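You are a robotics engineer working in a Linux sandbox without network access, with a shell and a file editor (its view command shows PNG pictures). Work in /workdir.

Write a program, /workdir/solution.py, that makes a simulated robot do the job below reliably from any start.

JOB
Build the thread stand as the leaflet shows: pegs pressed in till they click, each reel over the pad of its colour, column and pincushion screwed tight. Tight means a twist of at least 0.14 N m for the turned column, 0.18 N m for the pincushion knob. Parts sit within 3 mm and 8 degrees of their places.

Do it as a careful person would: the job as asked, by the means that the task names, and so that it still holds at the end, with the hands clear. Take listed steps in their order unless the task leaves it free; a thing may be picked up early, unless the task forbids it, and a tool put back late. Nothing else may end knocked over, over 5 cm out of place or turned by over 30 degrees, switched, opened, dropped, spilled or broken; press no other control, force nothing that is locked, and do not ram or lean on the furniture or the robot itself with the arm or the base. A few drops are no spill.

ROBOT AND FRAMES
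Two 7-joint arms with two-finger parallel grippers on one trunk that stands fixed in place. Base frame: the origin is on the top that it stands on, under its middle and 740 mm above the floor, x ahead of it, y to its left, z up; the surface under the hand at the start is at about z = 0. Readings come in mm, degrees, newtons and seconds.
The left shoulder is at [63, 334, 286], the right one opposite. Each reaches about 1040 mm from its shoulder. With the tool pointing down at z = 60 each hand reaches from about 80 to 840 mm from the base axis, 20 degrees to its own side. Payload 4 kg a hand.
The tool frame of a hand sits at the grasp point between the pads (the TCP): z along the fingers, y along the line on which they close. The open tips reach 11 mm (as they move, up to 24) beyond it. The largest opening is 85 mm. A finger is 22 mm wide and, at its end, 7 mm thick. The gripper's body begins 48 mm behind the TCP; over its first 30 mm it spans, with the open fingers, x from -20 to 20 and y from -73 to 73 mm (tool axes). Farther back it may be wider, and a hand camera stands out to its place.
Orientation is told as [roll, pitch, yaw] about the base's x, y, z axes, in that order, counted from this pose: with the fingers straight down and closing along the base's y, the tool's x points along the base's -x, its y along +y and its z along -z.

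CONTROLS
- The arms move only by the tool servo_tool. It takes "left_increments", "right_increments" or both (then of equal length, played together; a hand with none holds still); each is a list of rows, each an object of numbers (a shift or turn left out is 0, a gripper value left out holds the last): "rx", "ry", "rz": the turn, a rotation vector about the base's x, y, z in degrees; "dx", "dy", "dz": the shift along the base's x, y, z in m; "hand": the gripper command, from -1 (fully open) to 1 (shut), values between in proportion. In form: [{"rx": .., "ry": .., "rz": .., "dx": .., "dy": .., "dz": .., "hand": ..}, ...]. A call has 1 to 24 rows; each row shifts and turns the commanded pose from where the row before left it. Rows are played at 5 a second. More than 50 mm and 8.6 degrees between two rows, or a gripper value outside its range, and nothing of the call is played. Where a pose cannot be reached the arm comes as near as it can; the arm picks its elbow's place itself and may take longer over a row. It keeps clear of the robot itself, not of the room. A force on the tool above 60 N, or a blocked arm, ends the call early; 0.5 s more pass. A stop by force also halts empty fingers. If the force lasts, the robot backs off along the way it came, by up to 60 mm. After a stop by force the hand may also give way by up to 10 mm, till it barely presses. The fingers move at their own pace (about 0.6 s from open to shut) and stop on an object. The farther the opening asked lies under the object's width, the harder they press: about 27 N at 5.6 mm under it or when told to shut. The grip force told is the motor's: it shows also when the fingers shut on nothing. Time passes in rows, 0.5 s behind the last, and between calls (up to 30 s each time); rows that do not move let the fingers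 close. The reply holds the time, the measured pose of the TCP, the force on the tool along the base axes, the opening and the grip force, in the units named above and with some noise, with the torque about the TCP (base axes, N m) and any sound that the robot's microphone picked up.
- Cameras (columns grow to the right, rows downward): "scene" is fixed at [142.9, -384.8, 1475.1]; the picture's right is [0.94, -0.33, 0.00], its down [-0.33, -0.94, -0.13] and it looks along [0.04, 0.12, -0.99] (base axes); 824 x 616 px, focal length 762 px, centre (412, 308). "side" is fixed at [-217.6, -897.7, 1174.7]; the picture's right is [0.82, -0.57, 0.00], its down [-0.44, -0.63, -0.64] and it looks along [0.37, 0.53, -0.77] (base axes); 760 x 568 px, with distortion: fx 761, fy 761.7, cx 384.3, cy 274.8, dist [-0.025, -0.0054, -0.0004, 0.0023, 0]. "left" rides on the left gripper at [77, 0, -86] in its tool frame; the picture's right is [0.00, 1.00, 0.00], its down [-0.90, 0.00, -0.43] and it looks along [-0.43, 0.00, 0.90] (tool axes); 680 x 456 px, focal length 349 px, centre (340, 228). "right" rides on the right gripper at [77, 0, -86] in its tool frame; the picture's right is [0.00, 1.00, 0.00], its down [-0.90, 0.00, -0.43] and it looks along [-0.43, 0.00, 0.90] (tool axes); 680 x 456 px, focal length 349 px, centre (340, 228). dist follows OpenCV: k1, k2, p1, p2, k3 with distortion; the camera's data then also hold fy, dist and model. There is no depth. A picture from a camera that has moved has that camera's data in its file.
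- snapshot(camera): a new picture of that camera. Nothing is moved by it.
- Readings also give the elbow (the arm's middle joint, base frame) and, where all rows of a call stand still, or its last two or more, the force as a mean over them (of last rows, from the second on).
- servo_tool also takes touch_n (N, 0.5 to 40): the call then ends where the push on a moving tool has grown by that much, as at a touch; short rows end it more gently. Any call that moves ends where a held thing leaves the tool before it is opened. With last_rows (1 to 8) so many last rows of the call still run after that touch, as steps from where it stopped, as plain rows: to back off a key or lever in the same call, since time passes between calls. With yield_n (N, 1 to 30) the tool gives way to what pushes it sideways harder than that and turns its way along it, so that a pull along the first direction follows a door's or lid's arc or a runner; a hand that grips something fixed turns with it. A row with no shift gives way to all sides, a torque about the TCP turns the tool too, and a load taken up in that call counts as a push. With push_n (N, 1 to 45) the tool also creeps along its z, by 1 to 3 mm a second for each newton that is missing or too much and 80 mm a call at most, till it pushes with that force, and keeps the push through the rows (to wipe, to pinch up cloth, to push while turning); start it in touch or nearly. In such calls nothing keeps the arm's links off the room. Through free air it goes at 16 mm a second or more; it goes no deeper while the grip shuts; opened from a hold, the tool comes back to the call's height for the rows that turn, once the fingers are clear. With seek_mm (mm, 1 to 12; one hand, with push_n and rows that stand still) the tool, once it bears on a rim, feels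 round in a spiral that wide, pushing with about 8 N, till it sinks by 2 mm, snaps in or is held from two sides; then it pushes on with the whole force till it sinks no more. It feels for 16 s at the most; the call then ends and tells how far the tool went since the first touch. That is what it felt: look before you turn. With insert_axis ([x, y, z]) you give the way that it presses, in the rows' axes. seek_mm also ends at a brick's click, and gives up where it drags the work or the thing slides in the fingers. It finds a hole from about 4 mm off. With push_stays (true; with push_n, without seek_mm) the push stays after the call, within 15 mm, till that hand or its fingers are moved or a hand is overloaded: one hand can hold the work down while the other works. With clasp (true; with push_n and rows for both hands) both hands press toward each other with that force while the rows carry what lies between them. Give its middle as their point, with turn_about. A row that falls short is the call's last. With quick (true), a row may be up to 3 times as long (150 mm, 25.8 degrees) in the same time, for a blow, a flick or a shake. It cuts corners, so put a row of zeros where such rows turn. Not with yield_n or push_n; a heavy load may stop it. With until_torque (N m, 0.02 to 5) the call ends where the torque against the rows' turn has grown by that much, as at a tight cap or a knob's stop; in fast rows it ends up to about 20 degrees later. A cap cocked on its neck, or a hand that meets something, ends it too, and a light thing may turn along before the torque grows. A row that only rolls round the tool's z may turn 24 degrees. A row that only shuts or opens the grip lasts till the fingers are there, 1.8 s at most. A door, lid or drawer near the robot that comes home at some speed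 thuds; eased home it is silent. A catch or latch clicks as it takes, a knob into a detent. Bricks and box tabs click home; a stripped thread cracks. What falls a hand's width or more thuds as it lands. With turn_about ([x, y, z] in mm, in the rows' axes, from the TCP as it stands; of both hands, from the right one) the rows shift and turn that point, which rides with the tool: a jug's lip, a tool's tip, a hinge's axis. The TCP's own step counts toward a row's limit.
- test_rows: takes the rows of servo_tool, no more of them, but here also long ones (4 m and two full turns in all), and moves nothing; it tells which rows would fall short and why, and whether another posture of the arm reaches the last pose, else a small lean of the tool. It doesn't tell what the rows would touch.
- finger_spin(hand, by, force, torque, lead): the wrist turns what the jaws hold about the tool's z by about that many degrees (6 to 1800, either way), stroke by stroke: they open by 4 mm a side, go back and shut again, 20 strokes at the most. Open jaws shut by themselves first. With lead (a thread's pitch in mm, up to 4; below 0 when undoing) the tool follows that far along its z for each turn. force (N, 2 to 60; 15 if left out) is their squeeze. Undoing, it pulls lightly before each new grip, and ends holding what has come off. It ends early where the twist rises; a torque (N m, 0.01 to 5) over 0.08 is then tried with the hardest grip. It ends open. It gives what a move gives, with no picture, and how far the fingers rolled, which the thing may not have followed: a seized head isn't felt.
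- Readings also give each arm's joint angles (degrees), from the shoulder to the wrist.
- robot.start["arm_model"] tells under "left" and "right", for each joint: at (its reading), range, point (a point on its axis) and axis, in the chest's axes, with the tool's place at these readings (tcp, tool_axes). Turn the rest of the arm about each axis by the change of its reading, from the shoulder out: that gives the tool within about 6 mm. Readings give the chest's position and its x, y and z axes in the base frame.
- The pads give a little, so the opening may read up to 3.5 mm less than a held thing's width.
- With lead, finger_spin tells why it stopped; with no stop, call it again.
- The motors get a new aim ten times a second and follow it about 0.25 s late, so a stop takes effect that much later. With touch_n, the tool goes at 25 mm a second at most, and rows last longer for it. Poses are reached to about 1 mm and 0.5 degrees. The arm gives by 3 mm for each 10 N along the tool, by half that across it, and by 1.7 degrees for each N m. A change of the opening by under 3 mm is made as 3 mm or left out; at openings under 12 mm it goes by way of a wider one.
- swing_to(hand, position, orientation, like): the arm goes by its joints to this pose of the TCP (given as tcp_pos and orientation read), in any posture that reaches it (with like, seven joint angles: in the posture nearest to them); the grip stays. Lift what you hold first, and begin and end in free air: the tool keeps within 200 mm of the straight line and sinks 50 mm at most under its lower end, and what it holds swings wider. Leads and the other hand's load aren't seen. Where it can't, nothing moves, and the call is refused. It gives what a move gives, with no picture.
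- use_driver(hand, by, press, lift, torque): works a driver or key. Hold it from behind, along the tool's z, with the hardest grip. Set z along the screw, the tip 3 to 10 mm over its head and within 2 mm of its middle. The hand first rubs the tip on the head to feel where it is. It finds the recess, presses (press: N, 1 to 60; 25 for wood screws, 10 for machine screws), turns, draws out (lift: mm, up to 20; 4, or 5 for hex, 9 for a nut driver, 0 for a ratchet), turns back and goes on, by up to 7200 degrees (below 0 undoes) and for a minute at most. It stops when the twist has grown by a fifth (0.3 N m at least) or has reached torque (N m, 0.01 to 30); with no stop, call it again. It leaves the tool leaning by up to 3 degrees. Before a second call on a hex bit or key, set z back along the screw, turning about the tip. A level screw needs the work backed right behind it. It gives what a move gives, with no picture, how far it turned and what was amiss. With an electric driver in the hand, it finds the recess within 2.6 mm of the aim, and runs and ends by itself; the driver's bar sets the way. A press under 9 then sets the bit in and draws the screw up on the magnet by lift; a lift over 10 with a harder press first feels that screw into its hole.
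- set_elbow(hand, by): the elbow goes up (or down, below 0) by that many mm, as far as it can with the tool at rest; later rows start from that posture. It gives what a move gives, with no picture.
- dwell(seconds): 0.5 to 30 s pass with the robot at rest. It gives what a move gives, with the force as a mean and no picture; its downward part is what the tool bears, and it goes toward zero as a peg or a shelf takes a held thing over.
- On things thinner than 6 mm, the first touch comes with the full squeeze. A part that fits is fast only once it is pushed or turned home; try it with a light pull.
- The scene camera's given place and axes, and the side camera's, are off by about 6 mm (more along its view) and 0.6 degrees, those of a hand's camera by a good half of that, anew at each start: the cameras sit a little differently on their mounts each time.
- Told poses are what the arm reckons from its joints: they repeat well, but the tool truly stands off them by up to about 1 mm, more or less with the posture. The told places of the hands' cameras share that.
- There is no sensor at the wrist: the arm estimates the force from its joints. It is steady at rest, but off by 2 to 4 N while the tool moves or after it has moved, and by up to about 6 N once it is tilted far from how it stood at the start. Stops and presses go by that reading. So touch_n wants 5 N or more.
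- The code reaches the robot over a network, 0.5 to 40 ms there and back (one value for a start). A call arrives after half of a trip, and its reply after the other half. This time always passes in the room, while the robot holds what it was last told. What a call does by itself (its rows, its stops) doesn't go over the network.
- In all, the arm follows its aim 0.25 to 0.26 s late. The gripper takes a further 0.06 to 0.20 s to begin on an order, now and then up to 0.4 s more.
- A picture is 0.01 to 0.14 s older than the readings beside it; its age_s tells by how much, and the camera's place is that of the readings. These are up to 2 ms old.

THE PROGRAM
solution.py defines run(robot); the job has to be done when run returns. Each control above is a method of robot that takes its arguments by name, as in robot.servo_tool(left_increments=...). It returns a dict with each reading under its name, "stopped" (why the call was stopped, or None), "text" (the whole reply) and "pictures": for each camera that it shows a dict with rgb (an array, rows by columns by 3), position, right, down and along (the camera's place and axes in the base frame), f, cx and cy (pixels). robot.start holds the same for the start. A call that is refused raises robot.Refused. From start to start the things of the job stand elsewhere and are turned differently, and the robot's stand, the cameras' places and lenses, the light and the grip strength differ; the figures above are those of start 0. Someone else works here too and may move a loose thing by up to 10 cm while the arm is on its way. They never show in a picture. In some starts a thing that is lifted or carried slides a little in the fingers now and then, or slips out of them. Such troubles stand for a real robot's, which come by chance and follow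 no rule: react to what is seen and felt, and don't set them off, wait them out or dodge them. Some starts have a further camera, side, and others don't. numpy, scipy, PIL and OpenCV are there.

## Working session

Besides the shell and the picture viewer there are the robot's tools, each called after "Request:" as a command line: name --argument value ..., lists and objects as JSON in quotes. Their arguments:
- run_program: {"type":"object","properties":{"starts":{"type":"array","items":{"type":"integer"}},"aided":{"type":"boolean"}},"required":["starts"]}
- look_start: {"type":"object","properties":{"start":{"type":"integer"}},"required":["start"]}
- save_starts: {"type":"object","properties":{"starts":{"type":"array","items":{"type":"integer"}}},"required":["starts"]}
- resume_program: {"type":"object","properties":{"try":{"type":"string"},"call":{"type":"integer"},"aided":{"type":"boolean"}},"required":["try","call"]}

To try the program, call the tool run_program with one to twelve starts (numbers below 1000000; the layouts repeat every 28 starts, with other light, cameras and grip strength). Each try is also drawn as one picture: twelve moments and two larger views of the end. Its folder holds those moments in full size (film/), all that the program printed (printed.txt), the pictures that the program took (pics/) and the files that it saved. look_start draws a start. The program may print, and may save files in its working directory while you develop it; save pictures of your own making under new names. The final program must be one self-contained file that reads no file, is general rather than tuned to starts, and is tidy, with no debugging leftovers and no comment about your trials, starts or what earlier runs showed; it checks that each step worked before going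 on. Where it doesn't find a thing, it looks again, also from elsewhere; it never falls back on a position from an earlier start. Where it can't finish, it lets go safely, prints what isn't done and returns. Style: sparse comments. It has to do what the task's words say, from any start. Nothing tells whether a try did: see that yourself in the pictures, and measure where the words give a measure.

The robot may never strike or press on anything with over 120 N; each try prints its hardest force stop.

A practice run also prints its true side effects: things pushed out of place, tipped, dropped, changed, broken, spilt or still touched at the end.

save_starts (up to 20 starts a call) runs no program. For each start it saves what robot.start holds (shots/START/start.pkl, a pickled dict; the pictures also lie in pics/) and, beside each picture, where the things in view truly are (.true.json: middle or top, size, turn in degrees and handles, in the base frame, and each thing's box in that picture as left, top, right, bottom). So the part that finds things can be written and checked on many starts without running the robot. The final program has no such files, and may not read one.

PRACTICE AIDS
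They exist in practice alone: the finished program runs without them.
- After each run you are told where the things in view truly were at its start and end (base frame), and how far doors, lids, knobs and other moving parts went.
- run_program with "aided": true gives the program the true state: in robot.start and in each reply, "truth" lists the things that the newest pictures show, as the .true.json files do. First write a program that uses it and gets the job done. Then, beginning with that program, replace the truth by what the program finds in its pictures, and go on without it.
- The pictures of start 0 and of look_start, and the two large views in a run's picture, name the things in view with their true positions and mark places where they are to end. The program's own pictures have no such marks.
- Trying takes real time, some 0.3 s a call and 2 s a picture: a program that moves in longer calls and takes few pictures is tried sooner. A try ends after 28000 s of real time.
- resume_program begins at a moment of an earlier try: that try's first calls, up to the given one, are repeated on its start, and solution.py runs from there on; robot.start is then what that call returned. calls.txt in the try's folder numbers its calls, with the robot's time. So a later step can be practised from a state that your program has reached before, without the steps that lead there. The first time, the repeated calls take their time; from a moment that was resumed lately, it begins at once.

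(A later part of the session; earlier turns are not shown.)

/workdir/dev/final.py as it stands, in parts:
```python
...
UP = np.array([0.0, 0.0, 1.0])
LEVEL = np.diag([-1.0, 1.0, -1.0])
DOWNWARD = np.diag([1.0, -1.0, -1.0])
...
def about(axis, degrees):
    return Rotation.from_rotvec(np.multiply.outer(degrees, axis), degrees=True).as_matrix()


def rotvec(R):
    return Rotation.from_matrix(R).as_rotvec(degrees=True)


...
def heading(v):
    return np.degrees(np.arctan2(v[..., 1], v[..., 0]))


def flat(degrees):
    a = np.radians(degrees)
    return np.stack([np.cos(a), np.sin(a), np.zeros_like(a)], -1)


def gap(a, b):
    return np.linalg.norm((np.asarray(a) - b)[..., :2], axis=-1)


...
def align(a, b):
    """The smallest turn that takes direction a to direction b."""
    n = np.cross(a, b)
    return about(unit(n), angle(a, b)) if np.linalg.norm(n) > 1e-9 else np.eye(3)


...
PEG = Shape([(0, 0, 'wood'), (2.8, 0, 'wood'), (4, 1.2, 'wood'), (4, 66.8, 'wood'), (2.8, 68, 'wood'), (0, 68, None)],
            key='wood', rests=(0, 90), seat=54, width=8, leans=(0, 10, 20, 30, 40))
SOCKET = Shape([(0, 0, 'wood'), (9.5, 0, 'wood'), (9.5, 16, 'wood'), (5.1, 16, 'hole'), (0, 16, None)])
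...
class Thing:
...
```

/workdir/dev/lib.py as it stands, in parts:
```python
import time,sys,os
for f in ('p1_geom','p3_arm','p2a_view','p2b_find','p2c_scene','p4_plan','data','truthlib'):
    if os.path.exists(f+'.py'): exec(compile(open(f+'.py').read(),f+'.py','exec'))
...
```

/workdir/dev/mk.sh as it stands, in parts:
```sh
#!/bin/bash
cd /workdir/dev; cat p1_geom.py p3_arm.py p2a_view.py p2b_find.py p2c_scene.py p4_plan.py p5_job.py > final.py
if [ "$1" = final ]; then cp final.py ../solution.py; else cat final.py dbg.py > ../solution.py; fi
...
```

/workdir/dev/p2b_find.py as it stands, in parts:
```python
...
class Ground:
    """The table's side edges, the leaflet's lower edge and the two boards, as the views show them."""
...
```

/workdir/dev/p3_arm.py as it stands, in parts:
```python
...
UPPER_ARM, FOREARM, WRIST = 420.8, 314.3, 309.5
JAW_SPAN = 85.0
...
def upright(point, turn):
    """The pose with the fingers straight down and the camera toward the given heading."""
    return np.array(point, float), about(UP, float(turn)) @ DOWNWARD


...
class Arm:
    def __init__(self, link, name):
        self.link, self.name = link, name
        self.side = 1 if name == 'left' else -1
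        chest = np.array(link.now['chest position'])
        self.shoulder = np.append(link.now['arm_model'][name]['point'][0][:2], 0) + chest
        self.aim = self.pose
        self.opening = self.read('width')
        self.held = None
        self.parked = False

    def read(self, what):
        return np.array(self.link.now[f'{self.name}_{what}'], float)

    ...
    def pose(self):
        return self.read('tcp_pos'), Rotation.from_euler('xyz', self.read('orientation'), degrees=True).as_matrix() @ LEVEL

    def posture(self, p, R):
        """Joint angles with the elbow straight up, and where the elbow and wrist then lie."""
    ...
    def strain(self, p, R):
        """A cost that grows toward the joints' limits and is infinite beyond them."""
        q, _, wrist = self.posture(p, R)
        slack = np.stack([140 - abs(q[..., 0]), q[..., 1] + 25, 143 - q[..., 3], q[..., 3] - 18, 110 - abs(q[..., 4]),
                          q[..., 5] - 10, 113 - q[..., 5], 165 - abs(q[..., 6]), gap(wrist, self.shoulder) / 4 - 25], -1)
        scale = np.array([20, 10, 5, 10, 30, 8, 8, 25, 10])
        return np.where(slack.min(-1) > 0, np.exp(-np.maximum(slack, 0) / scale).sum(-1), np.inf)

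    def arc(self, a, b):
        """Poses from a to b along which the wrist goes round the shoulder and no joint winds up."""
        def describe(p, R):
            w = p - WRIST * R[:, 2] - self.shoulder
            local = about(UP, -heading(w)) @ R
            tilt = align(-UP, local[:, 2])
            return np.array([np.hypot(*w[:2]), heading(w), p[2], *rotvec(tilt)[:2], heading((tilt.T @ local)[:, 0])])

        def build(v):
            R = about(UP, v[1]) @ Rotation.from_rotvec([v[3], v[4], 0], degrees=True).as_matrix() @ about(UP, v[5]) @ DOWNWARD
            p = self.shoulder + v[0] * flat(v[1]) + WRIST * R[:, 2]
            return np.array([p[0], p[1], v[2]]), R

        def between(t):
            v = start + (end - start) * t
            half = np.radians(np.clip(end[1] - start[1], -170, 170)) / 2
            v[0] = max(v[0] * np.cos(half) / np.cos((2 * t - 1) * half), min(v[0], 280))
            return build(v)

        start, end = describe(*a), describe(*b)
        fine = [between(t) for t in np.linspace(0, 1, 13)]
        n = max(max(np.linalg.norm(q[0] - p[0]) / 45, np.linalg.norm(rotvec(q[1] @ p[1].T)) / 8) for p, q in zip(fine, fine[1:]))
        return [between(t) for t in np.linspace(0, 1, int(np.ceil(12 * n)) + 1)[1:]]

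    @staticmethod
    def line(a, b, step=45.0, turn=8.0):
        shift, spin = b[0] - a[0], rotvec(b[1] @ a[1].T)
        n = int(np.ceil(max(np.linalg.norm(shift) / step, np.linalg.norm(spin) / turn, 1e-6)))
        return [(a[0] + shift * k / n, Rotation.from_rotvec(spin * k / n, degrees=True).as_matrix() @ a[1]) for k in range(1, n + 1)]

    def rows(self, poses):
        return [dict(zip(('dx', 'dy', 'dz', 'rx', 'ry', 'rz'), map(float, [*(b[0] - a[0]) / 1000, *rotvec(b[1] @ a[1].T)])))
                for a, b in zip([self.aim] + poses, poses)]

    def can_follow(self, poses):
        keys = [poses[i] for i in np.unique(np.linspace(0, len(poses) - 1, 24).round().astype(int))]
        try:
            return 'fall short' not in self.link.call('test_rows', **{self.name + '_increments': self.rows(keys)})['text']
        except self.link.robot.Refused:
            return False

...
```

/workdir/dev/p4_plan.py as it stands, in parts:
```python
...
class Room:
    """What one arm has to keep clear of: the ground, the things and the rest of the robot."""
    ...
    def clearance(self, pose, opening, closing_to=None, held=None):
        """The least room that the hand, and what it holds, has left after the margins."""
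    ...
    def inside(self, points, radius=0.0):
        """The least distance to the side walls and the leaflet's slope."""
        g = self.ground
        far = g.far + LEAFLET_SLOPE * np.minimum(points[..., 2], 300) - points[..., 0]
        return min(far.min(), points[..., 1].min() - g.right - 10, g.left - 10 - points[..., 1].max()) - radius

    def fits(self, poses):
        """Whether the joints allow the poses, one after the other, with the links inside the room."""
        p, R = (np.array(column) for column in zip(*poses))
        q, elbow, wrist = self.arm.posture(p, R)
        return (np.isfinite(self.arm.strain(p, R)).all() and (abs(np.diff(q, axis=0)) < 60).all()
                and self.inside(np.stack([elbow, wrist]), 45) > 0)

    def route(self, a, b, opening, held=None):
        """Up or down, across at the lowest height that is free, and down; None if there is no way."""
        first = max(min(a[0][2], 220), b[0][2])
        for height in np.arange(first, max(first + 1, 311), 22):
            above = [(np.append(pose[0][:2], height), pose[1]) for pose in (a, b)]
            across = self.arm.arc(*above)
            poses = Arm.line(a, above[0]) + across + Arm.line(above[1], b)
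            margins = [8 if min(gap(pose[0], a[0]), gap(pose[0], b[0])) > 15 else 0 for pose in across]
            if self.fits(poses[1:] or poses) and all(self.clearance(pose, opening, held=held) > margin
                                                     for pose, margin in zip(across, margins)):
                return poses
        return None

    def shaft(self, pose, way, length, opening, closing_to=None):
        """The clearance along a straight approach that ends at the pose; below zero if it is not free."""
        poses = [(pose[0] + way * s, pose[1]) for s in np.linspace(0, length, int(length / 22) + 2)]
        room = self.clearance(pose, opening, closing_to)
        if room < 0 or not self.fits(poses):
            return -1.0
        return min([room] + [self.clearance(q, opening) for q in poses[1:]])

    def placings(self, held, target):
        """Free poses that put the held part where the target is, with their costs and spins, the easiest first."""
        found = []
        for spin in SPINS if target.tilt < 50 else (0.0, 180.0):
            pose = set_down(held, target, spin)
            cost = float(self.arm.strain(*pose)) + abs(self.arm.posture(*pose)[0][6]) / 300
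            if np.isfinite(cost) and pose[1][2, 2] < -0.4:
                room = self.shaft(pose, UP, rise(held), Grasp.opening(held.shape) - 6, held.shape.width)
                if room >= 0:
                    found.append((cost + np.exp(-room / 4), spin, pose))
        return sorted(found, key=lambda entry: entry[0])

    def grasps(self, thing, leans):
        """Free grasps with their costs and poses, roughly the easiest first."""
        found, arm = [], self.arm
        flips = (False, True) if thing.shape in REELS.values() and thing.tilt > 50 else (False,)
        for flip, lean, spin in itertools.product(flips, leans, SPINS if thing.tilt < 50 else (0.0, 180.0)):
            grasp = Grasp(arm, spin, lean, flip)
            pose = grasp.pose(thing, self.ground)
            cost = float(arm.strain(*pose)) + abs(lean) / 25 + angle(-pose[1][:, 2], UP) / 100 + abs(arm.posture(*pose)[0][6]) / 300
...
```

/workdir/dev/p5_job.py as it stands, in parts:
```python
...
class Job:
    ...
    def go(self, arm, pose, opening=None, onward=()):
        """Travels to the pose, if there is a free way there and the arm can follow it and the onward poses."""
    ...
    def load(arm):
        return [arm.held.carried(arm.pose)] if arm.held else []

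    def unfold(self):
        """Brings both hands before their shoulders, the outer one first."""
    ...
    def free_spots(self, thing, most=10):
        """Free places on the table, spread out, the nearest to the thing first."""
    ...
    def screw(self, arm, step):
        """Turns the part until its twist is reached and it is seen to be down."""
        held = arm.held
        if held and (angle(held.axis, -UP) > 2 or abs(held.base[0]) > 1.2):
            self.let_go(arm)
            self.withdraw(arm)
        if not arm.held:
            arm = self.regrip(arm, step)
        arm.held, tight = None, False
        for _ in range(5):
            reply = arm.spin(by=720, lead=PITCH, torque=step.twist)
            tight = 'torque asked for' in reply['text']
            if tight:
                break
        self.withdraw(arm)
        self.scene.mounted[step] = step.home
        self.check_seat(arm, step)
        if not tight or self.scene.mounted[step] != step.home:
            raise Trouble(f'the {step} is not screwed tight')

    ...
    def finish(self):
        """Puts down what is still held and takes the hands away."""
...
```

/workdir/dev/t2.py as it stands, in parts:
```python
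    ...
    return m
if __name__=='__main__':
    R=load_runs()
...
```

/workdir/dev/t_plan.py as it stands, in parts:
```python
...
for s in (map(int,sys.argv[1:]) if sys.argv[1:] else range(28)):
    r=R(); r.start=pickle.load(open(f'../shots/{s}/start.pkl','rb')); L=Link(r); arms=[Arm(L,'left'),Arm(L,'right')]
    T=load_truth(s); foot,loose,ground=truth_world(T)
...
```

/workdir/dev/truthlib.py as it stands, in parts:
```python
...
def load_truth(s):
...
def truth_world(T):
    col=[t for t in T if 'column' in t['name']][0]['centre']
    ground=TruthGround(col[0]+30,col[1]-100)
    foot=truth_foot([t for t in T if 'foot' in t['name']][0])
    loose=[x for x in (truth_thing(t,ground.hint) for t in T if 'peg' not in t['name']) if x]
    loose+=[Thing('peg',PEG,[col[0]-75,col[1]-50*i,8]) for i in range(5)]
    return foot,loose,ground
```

View /workdir/runs/010_start58/film.png

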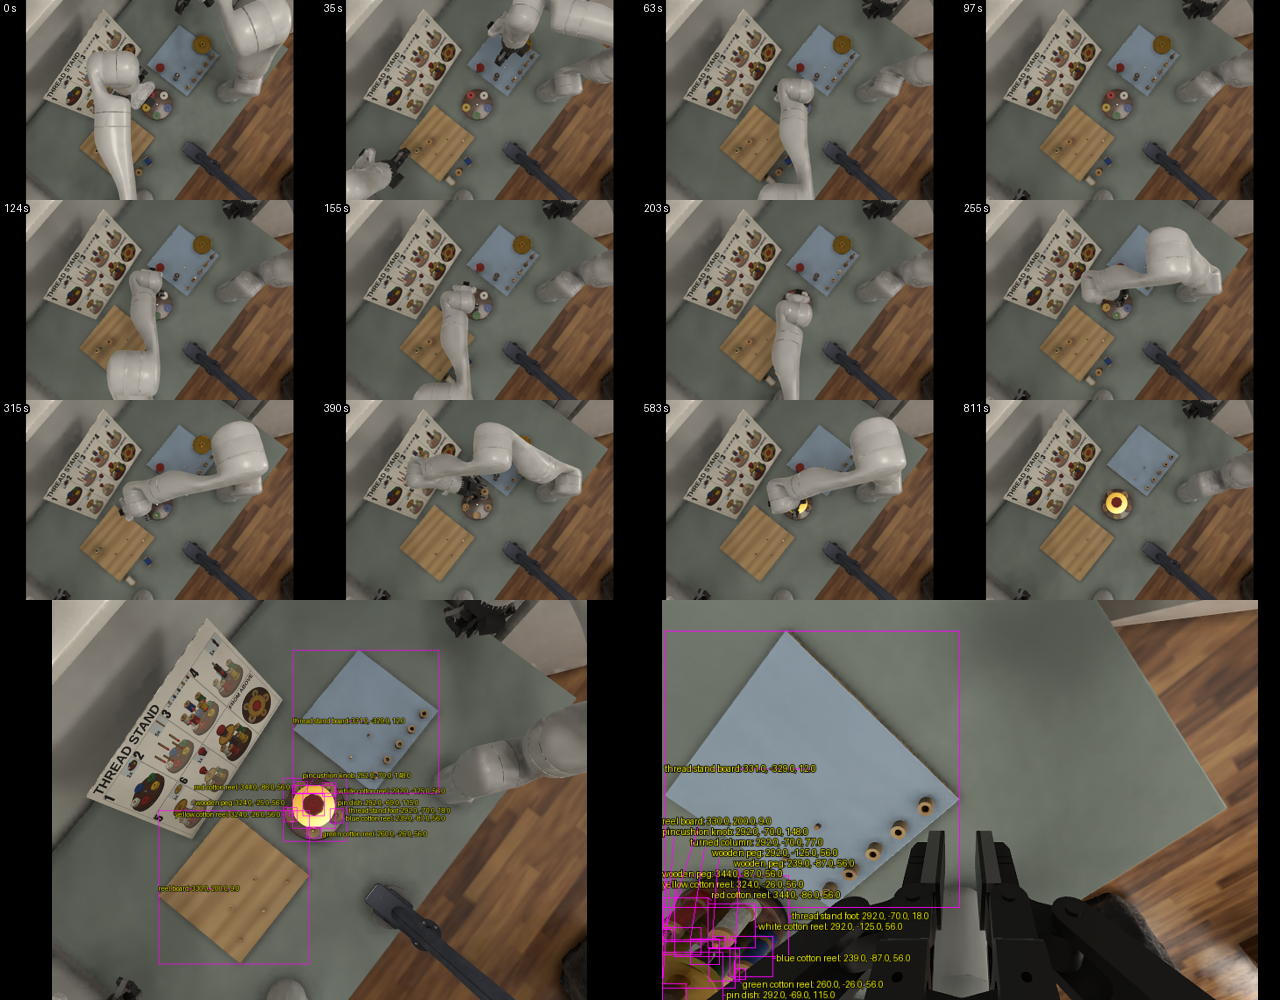

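```bash
cd /workdir/dev; python - <<'E'
s=open('p3_arm.py').read()
s=s.replace("""        self.parked = False
        for i in range(0, len(poses), 24):
""","""        self.parked = False
        poses = [pose for a, b in zip([self.aim] + poses, poses) for pose in self.line(a, b, 49.0, 8.4)]
        for i in range(0, len(poses), 24):
""")
open('p3_arm.py','w').write(s)
E
cat > fake.py <<'E'
import time,sys,os,pickle
for f in ('p1_geom','p3_arm','p2a_view','p2b_find','p2c_scene','p4_plan','p5_job','truthlib'):
    exec(compile(open(f+'.py').read(),f+'.py','exec'))
np.set_printoptions(precision=1,suppress=True,linewidth=200)
def ground_of(g):
    G=Ground.__new__(Ground); G.right,G.left,G.far=g.right-10,g.left-20,g.far+3
    G.boards={n:(np.array(b,float),np.array([133.,138.]),np.eye(2)) for n,b in zip(('tray','wood'),g.b)}
    return G
class FakeRobot:
    class Refused(Exception): pass
    def __init__(s,start): s.start=start; s.job=None; s.t=0
    def put(s,arm,p,R,w=None):
        o={f'{arm.name}_tcp_pos':p,f'{arm.name}_orientation':Rotation.from_matrix(R@LEVEL).as_euler('xyz',degrees=True),f'{arm.name}_elbow':arm.posture(p,R)[1],'text':'heard: snap torque asked for','stopped':None}
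        if w is not None: o[f'{arm.name}_width']=w
        return o
    def arm(s,k): return next(a for a in s.job.arms if a.name+'_increments' in k or k.get('hand')==a.name)
    def servo_tool(s,**k):
        a=s.arm(k); p,R=a.pose; w=None
        for r in k[a.name+'_increments']:
            p=p+1000*np.array([r['dx'],r['dy'],r['dz']]); R=Rotation.from_rotvec([r['rx'],r['ry'],r['rz']],degrees=True).as_matrix()@R
            if 'hand' in r: w=max((1-r['hand'])*42.5, s.job.want if r['hand']==1 else 0)
            s.t+=.2
        return s.put(a,p,R,w)
    def test_rows(s,**k): return dict(text='')
    def swing_to(s,**k): return s.put(s.arm(k),np.array(k['position']),Rotation.from_euler('xyz',k['orientation'],degrees=True).as_matrix()@LEVEL)
    def finger_spin(s,**k): return dict(text='torque asked for')
class FakeJob(Job):
    want=0; notes=[]
    def look(s,arm): return None
    def survey(s):
        s.lost=False; s.notes.append('SURVEY')
    def close_in(s,g,part): s.want=part[0].shape.width; s.notes.append('%s%s:%s%d'%(part[0].name[:3],'*'*int(part[0].tilt>50),g.arm.name[0],g.lean))
    def aim_at(s,*a): pass
    def check_seat(s,*a): pass
    def put_down(s,arm,t): s.notes.append('STAND' if t.tilt<50 else 'RELAY'); Job.put_down(s,arm,t)
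    def regrip(s,arm,step): s.notes.append('regrip'); return Job.regrip(s,arm,step)
    def route(s,arm,pose,opening=None):
        r=Job.route(s,arm,pose,opening)
        if r is None: s.notes.append('NOROUTE-'+sys._getframe(1).f_code.co_name+'-'+sys._getframe(2).f_code.co_name); s.bad=(arm,arm.aim,pose,opening,arm.held)
        return r
fit_held=lambda held,*a:held
def make(s):
    r=FakeRobot(pickle.load(open(f'../shots/{s}/start.pkl','rb'))); j=r.job=FakeJob(r); j.notes=[]
    foot,loose,g=truth_world(load_truth(s)); j.scene.ground=ground_of(g); j.scene.foot=foot
    j.scene.loose=[[t]+[Thing('socket',SOCKET,t.base)]*(t.shape is PEG) for t in loose]; j.lost=False
    j.unfold()
    return j
if __name__=='__main__':
  for s in (map(int,sys.argv[1:]) if sys.argv[1:] else range(28)):
    j=make(s); t0=time.time()
    for arm in j.arms:
        n=0; base=j.scene.foot.base; outward=heading(base-arm.shoulder)
        for roll,height in ((0,230),(-75,170),(75,155)):
            n+=any(j.go(arm,upright(base+out*flat(outward)+UP*height,outward+roll),JAW_SPAN) for out in (10,45,80))
        if n<3: j.notes.append(f'CAL{n}')
    j.unfold=lambda:None
    try: j.build(); j.finish()
    except GiveUp as e: j.notes.append('GIVEUP '+str(e))
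    print(s,' '.join(j.notes),'%.0fs'%(time.time()-t0),flush=True)
E
(python fake.py 0 1 2 3 4 5 6 7 8 9 10 11 12 13 > f1.out 2>&1 &) ; timeout 560 python fake.py 14 15 16 17 18 19 20 21 22 23 24 25 26 27 > f2.out 2>&1; cat f1.out f2.out | cut -c1-330
```

```text
0 peg:l0 peg:l10 peg:r-20 peg:r-10 peg:r-10 red:r0 yel:r0 gre:l-10 blu:l0 whi:r0 col:r-10 regrip dis:r0 kno:r0 9s
1 peg:r0 peg:r0 peg:r0 peg:r-10 peg:r-10 red:l-10 yel:l-10 NOROUTE-go-pick_up NOROUTE-go-pick_up NOROUTE-go-pick_up NOROUTE-go-pick_up gre:r10 blu:r10 whi:l-20 col:r0 dis:r-15 kno:r0 8s
2 peg:l0 peg:l0 peg:l0 peg:l10 peg:r-20 red:r0 yel:r0 gre:r0 blu*:r-30 whi*:r-45 col:l0 dis:r-8 kno:r0 11s
3 peg:r0 peg:r0 peg:l0 peg:l0 peg:l0 red:l-10 yel:l-20 gre:r0 blu*:l60 STAND blu:l0 whi:l-30 col:l0 dis:r-8 kno:r0 11s
4 peg:l0 peg:l0 peg:l0 peg:l0 peg:l-20 red:l-20 yel:r-10 gre:r0 blu:r0 whi:l-20 col:l0 dis:r-8 kno:l0 9s
5 peg:l0 peg:l10 peg:r-20 peg:r-10 peg:r-10 red:r0 yel:r0 gre:r0 blu:r0 whi*:r-45 col:r-10 regrip dis:r-8 kno:r0 9s
6 peg:l0 peg:l0 peg:l-20 peg:l20 peg:r-20 red:r0 yel:r0 gre*:r-60 blu:r-10 whi:r0 col:l0 dis:r-15 NOROUTE-go-pick_up NOROUTE-go-pick_up kno:r0 10s
7 peg:l0 peg:l0 NOROUTE-go-pick_up peg:l-20 peg:l20 NOROUTE-go-carry peg:r-20 red:r0 yel:r0 gre:r0 blu:r-20 whi*:r60 STAND whi:r-10 col:l0 dis:r-15 NOROUTE-go-pick_up NOROUTE-go-pick_up kno:r0 11s
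8 peg:l0 peg:l10 peg:r-20 peg:r-10 peg:r-10 red:r0 yel:r0 gre:r0 blu*:r-45 whi:r0 col:r-10 regrip dis:r0 kno:r0 7s
Trying again: there is no way to bring the peg to the stand.
9 peg:l0 peg:l0 peg:l0 peg:l10 NOROUTE-go-carry NOROUTE-go-carry NOROUTE-go-carry NOROUTE-go-carry NOROUTE-go-carry NOROUTE-go-carry NOROUTE-go-carry NOROUTE-go-carry NOROUTE-go-carry NOROUTE-go-carry NOROUTE-go-carry NOROUTE-go-carry NOROUTE-go-carry NOROUTE-go-carry NOROUTE-go-carry NOROUTE-go-carry NOROUTE-go-carry NOROUTE-go
10 peg:r0 peg:r0 peg:r0 peg:r0 peg:r-10 NOROUTE-park-go red:l-20 yel*:l60 STAND NOROUTE-go-pick_up NOROUTE-go-pick_up NOROUTE-go-pick_up yel:l-30 gre:l-20 blu:l-20 whi:l-20 col:r0 dis:r-8 kno:r0 9s
11 peg:l0 NOROUTE-go-pick_up peg:l-10 NOROUTE-go-pick_up peg:l-20 peg:l20 peg:r-20 red:r-10 yel:r-10 gre:l-10 blu:l-20 whi:r-20 col:l0 dis:r-15 kno:r0 8s
12 peg:l0 peg:l10 peg:r-20 peg:r-10 peg:r-10 red:r0 yel:r0 gre:l0 blu:l0 whi:r0 col:r-10 regrip dis:r-8 kno:r0 10s
13 peg:l0 peg:l10 peg:r-20 peg:r-10 peg:r-10 red:r-10 yel:r-10 gre:r0 blu*:r-45 whi:r0 col:r-10 regrip dis:r-8 kno:r0 9s
14 NOROUTE-go-pick_up peg:l20 peg:l20 peg:r-20 peg:r-10 peg:r-20 red:l0 NOROUTE-go-pick_up yel*:r-90 RELAY yel*:r-45 gre:r0 blu:l0 whi:l-20 col:l10 regrip dis:r-8 kno:r0 8s
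Trying again: there is no way to bring the peg to the stand.
Trying again: there is no way to bring the dish to the stand.
15 peg:l0 peg:l0 peg:l0 peg:l10 NOROUTE-go-carry NOROUTE-go-carry NOROUTE-go-carry NOROUTE-go-carry NOROUTE-go-carry NOROUTE-go-carry NOROUTE-go-carry NOROUTE-go-carry NOROUTE-go-carry NOROUTE-go-carry NOROUTE-go-carry NOROUTE-go-carry NOROUTE-go-carry NOROUTE-go-carry NOROUTE-go-carry NOROUTE-go-carry NOROUTE-go-carry NOROUTE-g
16 peg:r0 peg:r0 peg:r0 peg:r-10 peg:r-10 NOROUTE-park-go red*:l90 RELAY red*:l-45 NOROUTE-go-pick_up NOROUTE-go-pick_up NOROUTE-go-pick_up NOROUTE-go-pick_up NOROUTE-go-pick_up NOROUTE-go-pick_up NOROUTE-go-pick_up NOROUTE-go-pick_up NOROUTE-go-pick_up yel:l-20 STAND yel:l-10 gre:l-20 blu:l-30 whi:l-30 col:r0 dis:r-15 kno:r0 12
Trying again: the yellow reel is out of reach.
Trying again: the yellow reel is out of reach.
Trying again: the yellow reel is out of reach.
Trying again: the yellow reel is out of reach.
Trying again: the yellow reel is out of reach.
Trying again: the yellow reel is out of reach.
Trying again: the yellow reel is out of reach.
Trying again: the yellow reel is out of reach.
17 peg:l0 peg:l0 peg:l0 peg:l10 peg:r-20 red:r0 SURVEY SURVEY SURVEY SURVEY SURVEY SURVEY SURVEY GIVEUP the yellow reel could not be fitted 13s
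Trying again: the green reel is out of reach.
Trying again: the green reel is out of reach.
Trying again: the green reel is out of reach.
Trying again: the green reel is out of reach.
Trying again: the green reel is out of reach.
Trying again: the green reel is out of reach.
Trying again: the green reel is out of reach.
Trying again: the green reel is out of reach.
18 peg:l0 peg:l0 peg:l0 peg:l0 peg:l-20 red:l0 yel:r0 SURVEY SURVEY SURVEY SURVEY SURVEY SURVEY SURVEY GIVEUP the green reel could not be fitted 8s
19 peg:l0 peg:l0 peg:l0 peg:l10 peg:r-20 red:r0 yel:r0 gre:r0 blu:r0 whi:r0 col:l0 dis:r-8 kno:r0 8s
20 peg:l0 peg:l10 peg:r-20 peg:r-10 peg:r-10 red:r0 yel:r0 gre:r0 blu:r-10 whi:r0 col:r-10 regrip dis:r0 kno:r0 9s
21 peg:l0 peg:l10 peg:r-20 peg:r-10 peg:r-10 red:l0 yel:r-10 gre*:l60 STAND NOROUTE-go-pick_up NOROUTE-go-pick_up NOROUTE-go-pick_up NOROUTE-go-pick_up NOROUTE-go-pick_up NOROUTE-go-pick_up NOROUTE-go-pick_up NOROUTE-go-pick_up gre:r-10 blu:r0 whi*:r-45 col:r-10 regrip dis:r0 kno:r0 16s
22 peg:l0 peg:l10 peg:r-20 peg:r-10 peg:r-10 red:r0 yel:r0 gre:r-10 blu*:r-45 whi:r0 col:r-10 regrip dis:r0 kno:r0 12s
23 peg:r0 peg:r0 peg:r0 peg:r-10 peg:r-10 red:r10 yel:l-20 gre:l-10 blu:l-30 whi:l-20 col:r0 dis:r-15 kno:r0 8s
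24 peg:r0 peg:r0 peg:r0 peg:r0 peg:r-10 red:l-10 yel:l-20 gre:l-30 blu:l-30 whi:l-10 col:r0 dis:r-8 kno:r0 7s
25 peg:l0 peg:l0 peg:l0 peg:l10 NOROUTE-go-carry NOROUTE-go-carry NOROUTE-go-carry NOROUTE-go-carry NOROUTE-go-carry NOROUTE-go-carry NOROUTE-go-carry peg:r-20 NOROUTE-go-pick_up red:r0 yel:r-10 gre:r0 blu:r0 whi:r0 col:l0 dis:r-8 kno:r0 10s
26 peg:l0 peg:l10 peg:r-20 peg:r-10 peg:r-10 red:r-10 yel:r0 gre:r0 blu:r-10 whi:r0 col:r-10 regrip dis:r-8 kno:r0 8s
Trying again: there is no way to bring the peg to the stand.
27 peg:l0 peg:l0 peg:l0 peg:l10 NOROUTE-go-carry NOROUTE-go-carry NOROUTE-go-carry NOROUTE-go-carry NOROUTE-go-carry NOROUTE-go-carry NOROUTE-go-carry NOROUTE-go-carry NOROUTE-go-carry NOROUTE-go-carry NOROUTE-go-carry NOROUTE-go-carry NOROUTE-go-carry NOROUTE-go-carry NOROUTE-go-carry NOROUTE-go-carry NOROUTE-go-carry NOROUTE-g
```

```bash
cd /workdir; grep "pic " runs/010_start58/log.txt | awk '$1=="[408]"'; ls runs/010_start58/pics | tail -5; f=$(ls runs/010_start58/pics/*.png | tail -n 14); echo $f | tr ' ' '\n' | head -3
```

```text
[408]    pic 51 right
395_right.png
406_right.json
406_right.png
416_right.json
416_right.png
runs/010_start58/pics/312_right.png
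runs/010_start58/pics/323_right.png
runs/010_start58/pics/331_right.png
```

```bash
cd /workdir/dev; cat > t12.py <<'E'
src=open('fake.py').read().split("if __name__")[0]; exec(src)
orig=Room.route; seen=[]
def route(self,a,b,opening,held=None):
    r=orig(self,a,b,opening,held)
    if r is None and len(seen)<LIM and all(np.linalg.norm(b[0]-x)>30 for x in seen):
        seen.append(b[0])
        print(' ',self.arm.name,a[0],self.arm.posture(*a)[0].round(),'->',b[0],self.arm.posture(*b)[0].round())
        first=max(min(a[0][2],220),b[0][2])
        for height in np.arange(first,max(first+1,311),44):
            above=[(np.append(pose[0][:2],height),pose[1]) for pose in (a,b)]
            ac=self.arm.arc(*above); p,R=(np.array(c) for c in zip(*ac))
            cl=np.array([self.clearance(q,opening,held=held) for q in ac]); st=self.arm.strain(p,R); q,el,wr=self.arm.posture(p,R)
            print('     h%.0f minclear %.0f at %d/%d'%(height,cl.min(),cl.argmin(),len(cl)),'inf',np.isinf(st).sum(),q[np.isinf(st)][:1].round(),'inside %.0f'%self.inside(np.stack([el,wr]),45))
    return r
Room.route=route
for s,LIM in ((9,1),(1,1),(6,1),(10,2),(16,2),(21,1)):
    seen.clear(); j=make(s); print(s); j.unfold=lambda:None
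    import io,contextlib
    try: j.build()
    except GiveUp: pass
E
python t12.py | grep -v Trying; python - <<'E'
import cv2,glob
fs=sorted(glob.glob('/workdir/runs/010_start58/pics/*.png'))
fs=[f for f in fs if 'right' in f]
print(fs[-12:])
E
```

```text
9
  left [ 226.  -378.2  148.8] [74. 63.  0. 31. -7. 79. 47.] -> [336.8 -30.4 122.8] [ 51.  27.   0. 111.  -3.  32.  11.]
     h149 minclear -8 at 3/10 inf 0 [] inside 254
     h193 minclear 2 at 3/10 inf 0 [] inside 254
     h237 minclear 28 at 0/10 inf 0 [] inside 254
     h281 minclear 27 at 0/10 inf 0 [] inside 254
1
  right [ 339.6 -344.5  270. ] [ -3.  -1.  -0. 115.  -0.  66.  -0.] -> [252. 350. 116.] [74. 69.  0. 23. -0. 88.  1.]
     h220 minclear 15 at 30/31 inf 1 [[ 74.  71.   0.   0.  -0. 109.   1.]] inside 73
     h264 minclear 15 at 30/31 inf 2 [[ 72.  61.   0.  15.  -0. 105.   1.]] inside 73
     h308 minclear 15 at 30/31 inf 2 [[ 72.  64.   0.   0.  -0. 116.   1.]] inside 73
6
  left [332.3 395.4 270. ] [-14.  -1.  -0. 115.   0.  66.   0.] -> [ 336.  -319.   117.2] [67. 68.  0. 24.  0. 87. -7.]
     h220 minclear 53 at 17/32 inf 1 [[ 67.  71.   0.   0.   0. 109.  -7.]] inside 91
     h264 minclear 60 at 17/32 inf 2 [[ 64.  59.   0.  17.   0. 103.  -7.]] inside 91
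     h308 minclear 60 at 17/32 inf 2 [[ 64.  64.   0.   0.   0. 116.  -7.]] inside 91
10
  right [286.3 270.5 154.8] [ 66.  60.   0.  38.  -8.  89. -50.] -> [ 338.9 -308.2  270. ] [  4.  -1.  -0. 115.  -0.  66.  -0.]
     h270 minclear 25 at 11/22 inf 0 [] inside 24
  left [106.4 775.  105.6] [ -55.   58.    0.   85.   45.   84. -150.] -> [100.3 773.6 106.5] [-65.  37.   0. 105.  39.  51.  51.]
     h107 minclear -5 at 9/25 inf 0 [] inside 51
     h151 minclear -5 at 9/25 inf 0 [] inside 51
     h195 minclear -5 at 9/25 inf 0 [] inside 51
     h239 minclear -5 at 9/25 inf 0 [] inside 51
     h283 minclear -5 at 9/25 inf 0 [] inside 51
16
  right [233.  258.6 154.8] [74. 58.  0. 41.  0. 91.  1.] -> [ 339.5 -344.5  270. ] [ -3.  -1.  -0. 115.  -0.  66.  -0.]
     h270 minclear 41 at 26/27 inf 0 [] inside 60
  left [206.3 194.1 141.1] [ 44.  36.   0. 111.   1.  78.   1.] -> [116.9 535.3 107.4] [-70.  23.   0. 128.   4.  49.   6.]
     h141 minclear 1 at 3/23 inf 0 [] inside 148
     h185 minclear -3 at 3/23 inf 0 [] inside 148
     h229 minclear 1 at 3/23 inf 0 [] inside 148
     h273 minclear -3 at 3/23 inf 0 [] inside 148
21
  left [ 185.1 -105.7  105.6] [ 101.   61.    0.   77.   41.   91. -149.] -> [ 195. -100.  108.] [ 73.  33.   0. 102.   0.  45.   2.]
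     h108 minclear -1 at 3/17 inf 0 [] inside 312
     h152 minclear -2 at 3/17 inf 0 [] inside 288
     h196 minclear -2 at 3/17 inf 0 [] inside 267
     h240 minclear -3 at 3/17 inf 0 [] inside 250
     h284 minclear -3 at 3/17 inf 0 [] inside 237
['/workdir/runs/010_start58/pics/309_right.png', '/workdir/runs/010_start58/pics/312_right.png', '/workdir/runs/010_start58/pics/323_right.png', '/workdir/runs/010_start58/pics/331_right.png', '/workdir/runs/010_start58/pics/340_right.png', '/workdir/runs/010_start58/pics/371_right.png', '/workdir/runs/010_start58/pics/378_right.png', '/workdir/runs/010_start58/pics/385_right.png', '/workdir/runs/010_start58/pics/388_right.png', '/workdir/runs/010_start58/pics/395_right.png', '/workdir/runs/010_start58/pics/406_right.png', '/workdir/runs/010_start58/pics/416_right.png']
```

```bash
cd /workdir/dev; python - <<'E'
s=open('p3_arm.py').read()
old=s[s.index("    def arc(self"):s.index("    @staticmethod\n    def line")]
new='''    def polar(self, pose):
        """The wrist's distance and heading from the shoulder, the TCP's height, the tool's two tilts and its roll."""
        p, R = pose
        w = p - WRIST * R[:, 2] - self.shoulder
        local = about(UP, -heading(w)) @ R
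        tilt = align(-UP, local[:, 2])
        return np.array([np.hypot(*w[:2]), heading(w), p[2], *rotvec(tilt)[:2], heading((tilt.T @ local)[:, 0])])

    def from_polar(self, v):
        R = about(UP, v[1]) @ Rotation.from_rotvec([v[3], v[4], 0], degrees=True).as_matrix() @ about(UP, v[5]) @ DOWNWARD
        p = self.shoulder + v[0] * flat(v[1]) + WRIST * R[:, 2]
        return np.array([p[0], p[1], v[2]]), R

    def arc(self, a, b):
        """Poses from a to b along which the wrist goes round the shoulder and no joint winds up."""
        def between(t):
            v = start + (end - start) * t
            half = np.radians(np.clip(end[1] - start[1], -140, 140)) / 2
            v[0] = max(v[0] * np.cos(half) / np.cos((2 * t - 1) * half), min(v[0], 280))
            return self.from_polar(v)

        start, end = self.polar(a), self.polar(b)
        fine = [between(t) for t in np.linspace(0, 1, 13)]
        steps = [max(np.linalg.norm(q[0] - p[0]) / 42, np.linalg.norm(rotvec(q[1] @ p[1].T)) / 7.5, 1e-6) for p, q in zip(fine, fine[1:])]
        count = np.cumsum([0] + steps)
        marks = np.linspace(0, count[-1], int(np.ceil(count[-1])) + 1)[1:]
        return [between(t) for t in np.interp(marks, count, np.linspace(0, 1, 13))]

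'''
s=s.replace(old,new)
open('p3_arm.py','w').write(s)

s=open('p4_plan.py').read()
old=s[s.index("    def route(self"):s.index("    def shaft(")]
new='''    def route(self, a, b, opening, held=None):
        """A free way from a to b: across at the lowest height that will do, else by a detour; None if there is none."""
        ends = [(pose[0], min(self.clearance(pose, opening, held=held) - 0.5, 0)) for pose in (a, b)]

        def free(poses):
            margins = (min(8, *(least + np.linalg.norm(pose[0] - p) / 5 for p, least in ends)) for pose in poses)
            return self.fits(poses) and all(self.clearance(pose, opening, held=held) > margin for pose, margin in zip(poses, margins))

        def through(stops):
            legs = [self.arm.arc(p, q) for p, q in zip(stops, stops[1:])]
            return [pose for leg in legs for pose in leg + leg[-1:]][:-1]

        if ends[1][1] < -2:
            return None
        first = max(min(a[0][2], 220), b[0][2])
        for height in np.arange(first, first + 90, 22):
            stops = [(np.append(pose[0][:2], height), pose[1]) for pose in (a, b)]
            legs = [Arm.line(a, stops[0]), self.arm.arc(*stops), Arm.line(stops[1], b)]
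            if height < 311 and all(free(leg) for leg in legs):
                return [pose for leg in legs for pose in leg + leg[-1:]][:-1]
        stops = self.detour(a, b, lambda p, q: free(self.arm.arc(p, q)))
        return stops and through(stops)

    def detour(self, a, b, joined):
        """Stops between a and b, found by growing branches from both ends toward easy postures."""
        chance, trees = np.random.default_rng(0), ([[a]], [[b]])
        for k in range(240):
            tree, facing = trees[k % 2], trees[1 - k % 2]
            branch = tree[chance.integers(len(tree))]
            v = self.arm.polar(branch[-1])
            v += (np.array([430, v[1], 215, 0, 0, v[5]]) - v) * chance.random(6) * 0.8 + chance.normal(size=6) * [35, 9, 20, 6, 6, 20]
            stop = self.arm.from_polar(v)
            if v[2] < 310 and joined(branch[-1], stop):
                tree.append(branch + [stop])
                for other in (facing[0], facing[chance.integers(len(facing))]):
                    if joined(stop, other[-1]):
                        return (tree[-1] + other[::-1])[::1 - 2 * (k % 2)]
        return None

'''
s=s.replace(old,new)
open('p4_plan.py','w').write(s)
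E
(python fake.py 0 1 2 3 4 5 6 7 8 9 10 11 12 13 > f1.out 2>&1 &) ; timeout 560 python fake.py 14 15 16 19 20 21 22 23 24 25 26 27 > f2.out 2>&1; sleep 20; cat f1.out f2.out | grep -E "NOROUTE|Trying|GIVE|CAL|Error" | cut -c1-250; cat f1.out f2.out | awk '{print $1":"$NF}' | tr '\n' ' '
cat > t13.py <<'E'
src=open('fake.py').read().split("if __name__")[0]; exec(src)
for s,n in ((17,'yellow reel'),(18,'green reel')):
    j=make(s); th=[p[0] for p in j.scene.loose if p[0].name==n][0]
    print(s,th.middle,th.axis,'foot',j.scene.foot.base,'spots',[x[:2] for x in j.free_spots(th)],j.scene.ground.__dict__)
    print([(p[0].name,p[0].middle) for p in j.scene.loose if gap(p[0].middle,th.middle)<150])
    for arm in j.arms:
        room=j.room(arm,th)
        print(arm.name,[(g.lean,g.spin,g.flip) for _,g,_ in room.grasps(th,[-90,-75,-60,-45,-30,30,45,60,75,90])])
E
python t13.py
```

```text
0:8s 1:12s 2:8s 3:7s 4:8s 5:7s 6:8s 7:11s 8:5s 9:6s 10:5s 11:6s 12:5s 13:5s 14:8s 15:9s 16:8s 19:9s 20:8s 21:9s 22:10s 23:8s 24:5s 25:6s 26:5s 27:6s 17 [222. 373.  15.] [-0. -1.  0.] foot [285. -68.   0.] spots [array([270., 450.]), array([345., 450.]), array([395., 400.]), array([95., 75.]), array([145.,  25.]), array([ 95., -25.]), array([ 195., -550.]), array([ 120., -575.]), array([ 395., -575.]), array([ 245., -600.])] {'right': -710.0, 'left': 580.0, 'far': 463.0, 'boards': {'tray': (array([ 330., -330.]), array([133., 138.]), array([[1., 0.],
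       [0., 1.]])), 'wood': (array([330., 200.]), array([133., 138.]), array([[1., 0.],
       [0., 1.]]))}}
[('yellow reel', array([222., 373.,  15.])), ('green reel', array([293., 361.,  23.])), ('white reel', array([265., 267.,  31.]))]
left []
right [(-60, 180.0, False)]
18 [234. 436.  15.] [0.1 1.  0. ] foot [223. -23.   0.] spots [array([270., 450.]), array([245., 525.]), array([320., 500.]), array([95., 75.]), array([ 270., -475.]), array([ 345., -475.]), array([ 220., -525.]), array([ 295., -550.]), array([ 170., -575.]), array([  95., -575.])] {'right': -660.0, 'left': 630.0, 'far': 413.0, 'boards': {'tray': (array([ 280., -280.]), array([133., 138.]), array([[1., 0.],
       [0., 1.]])), 'wood': (array([280., 250.]), array([133., 138.]), array([[1., 0.],
       [0., 1.]]))}}
[('green reel', array([234., 436.,  15.])), ('white reel', array([130., 391.,  26.]))]
left [(75, 0.0, False)]
right []
```

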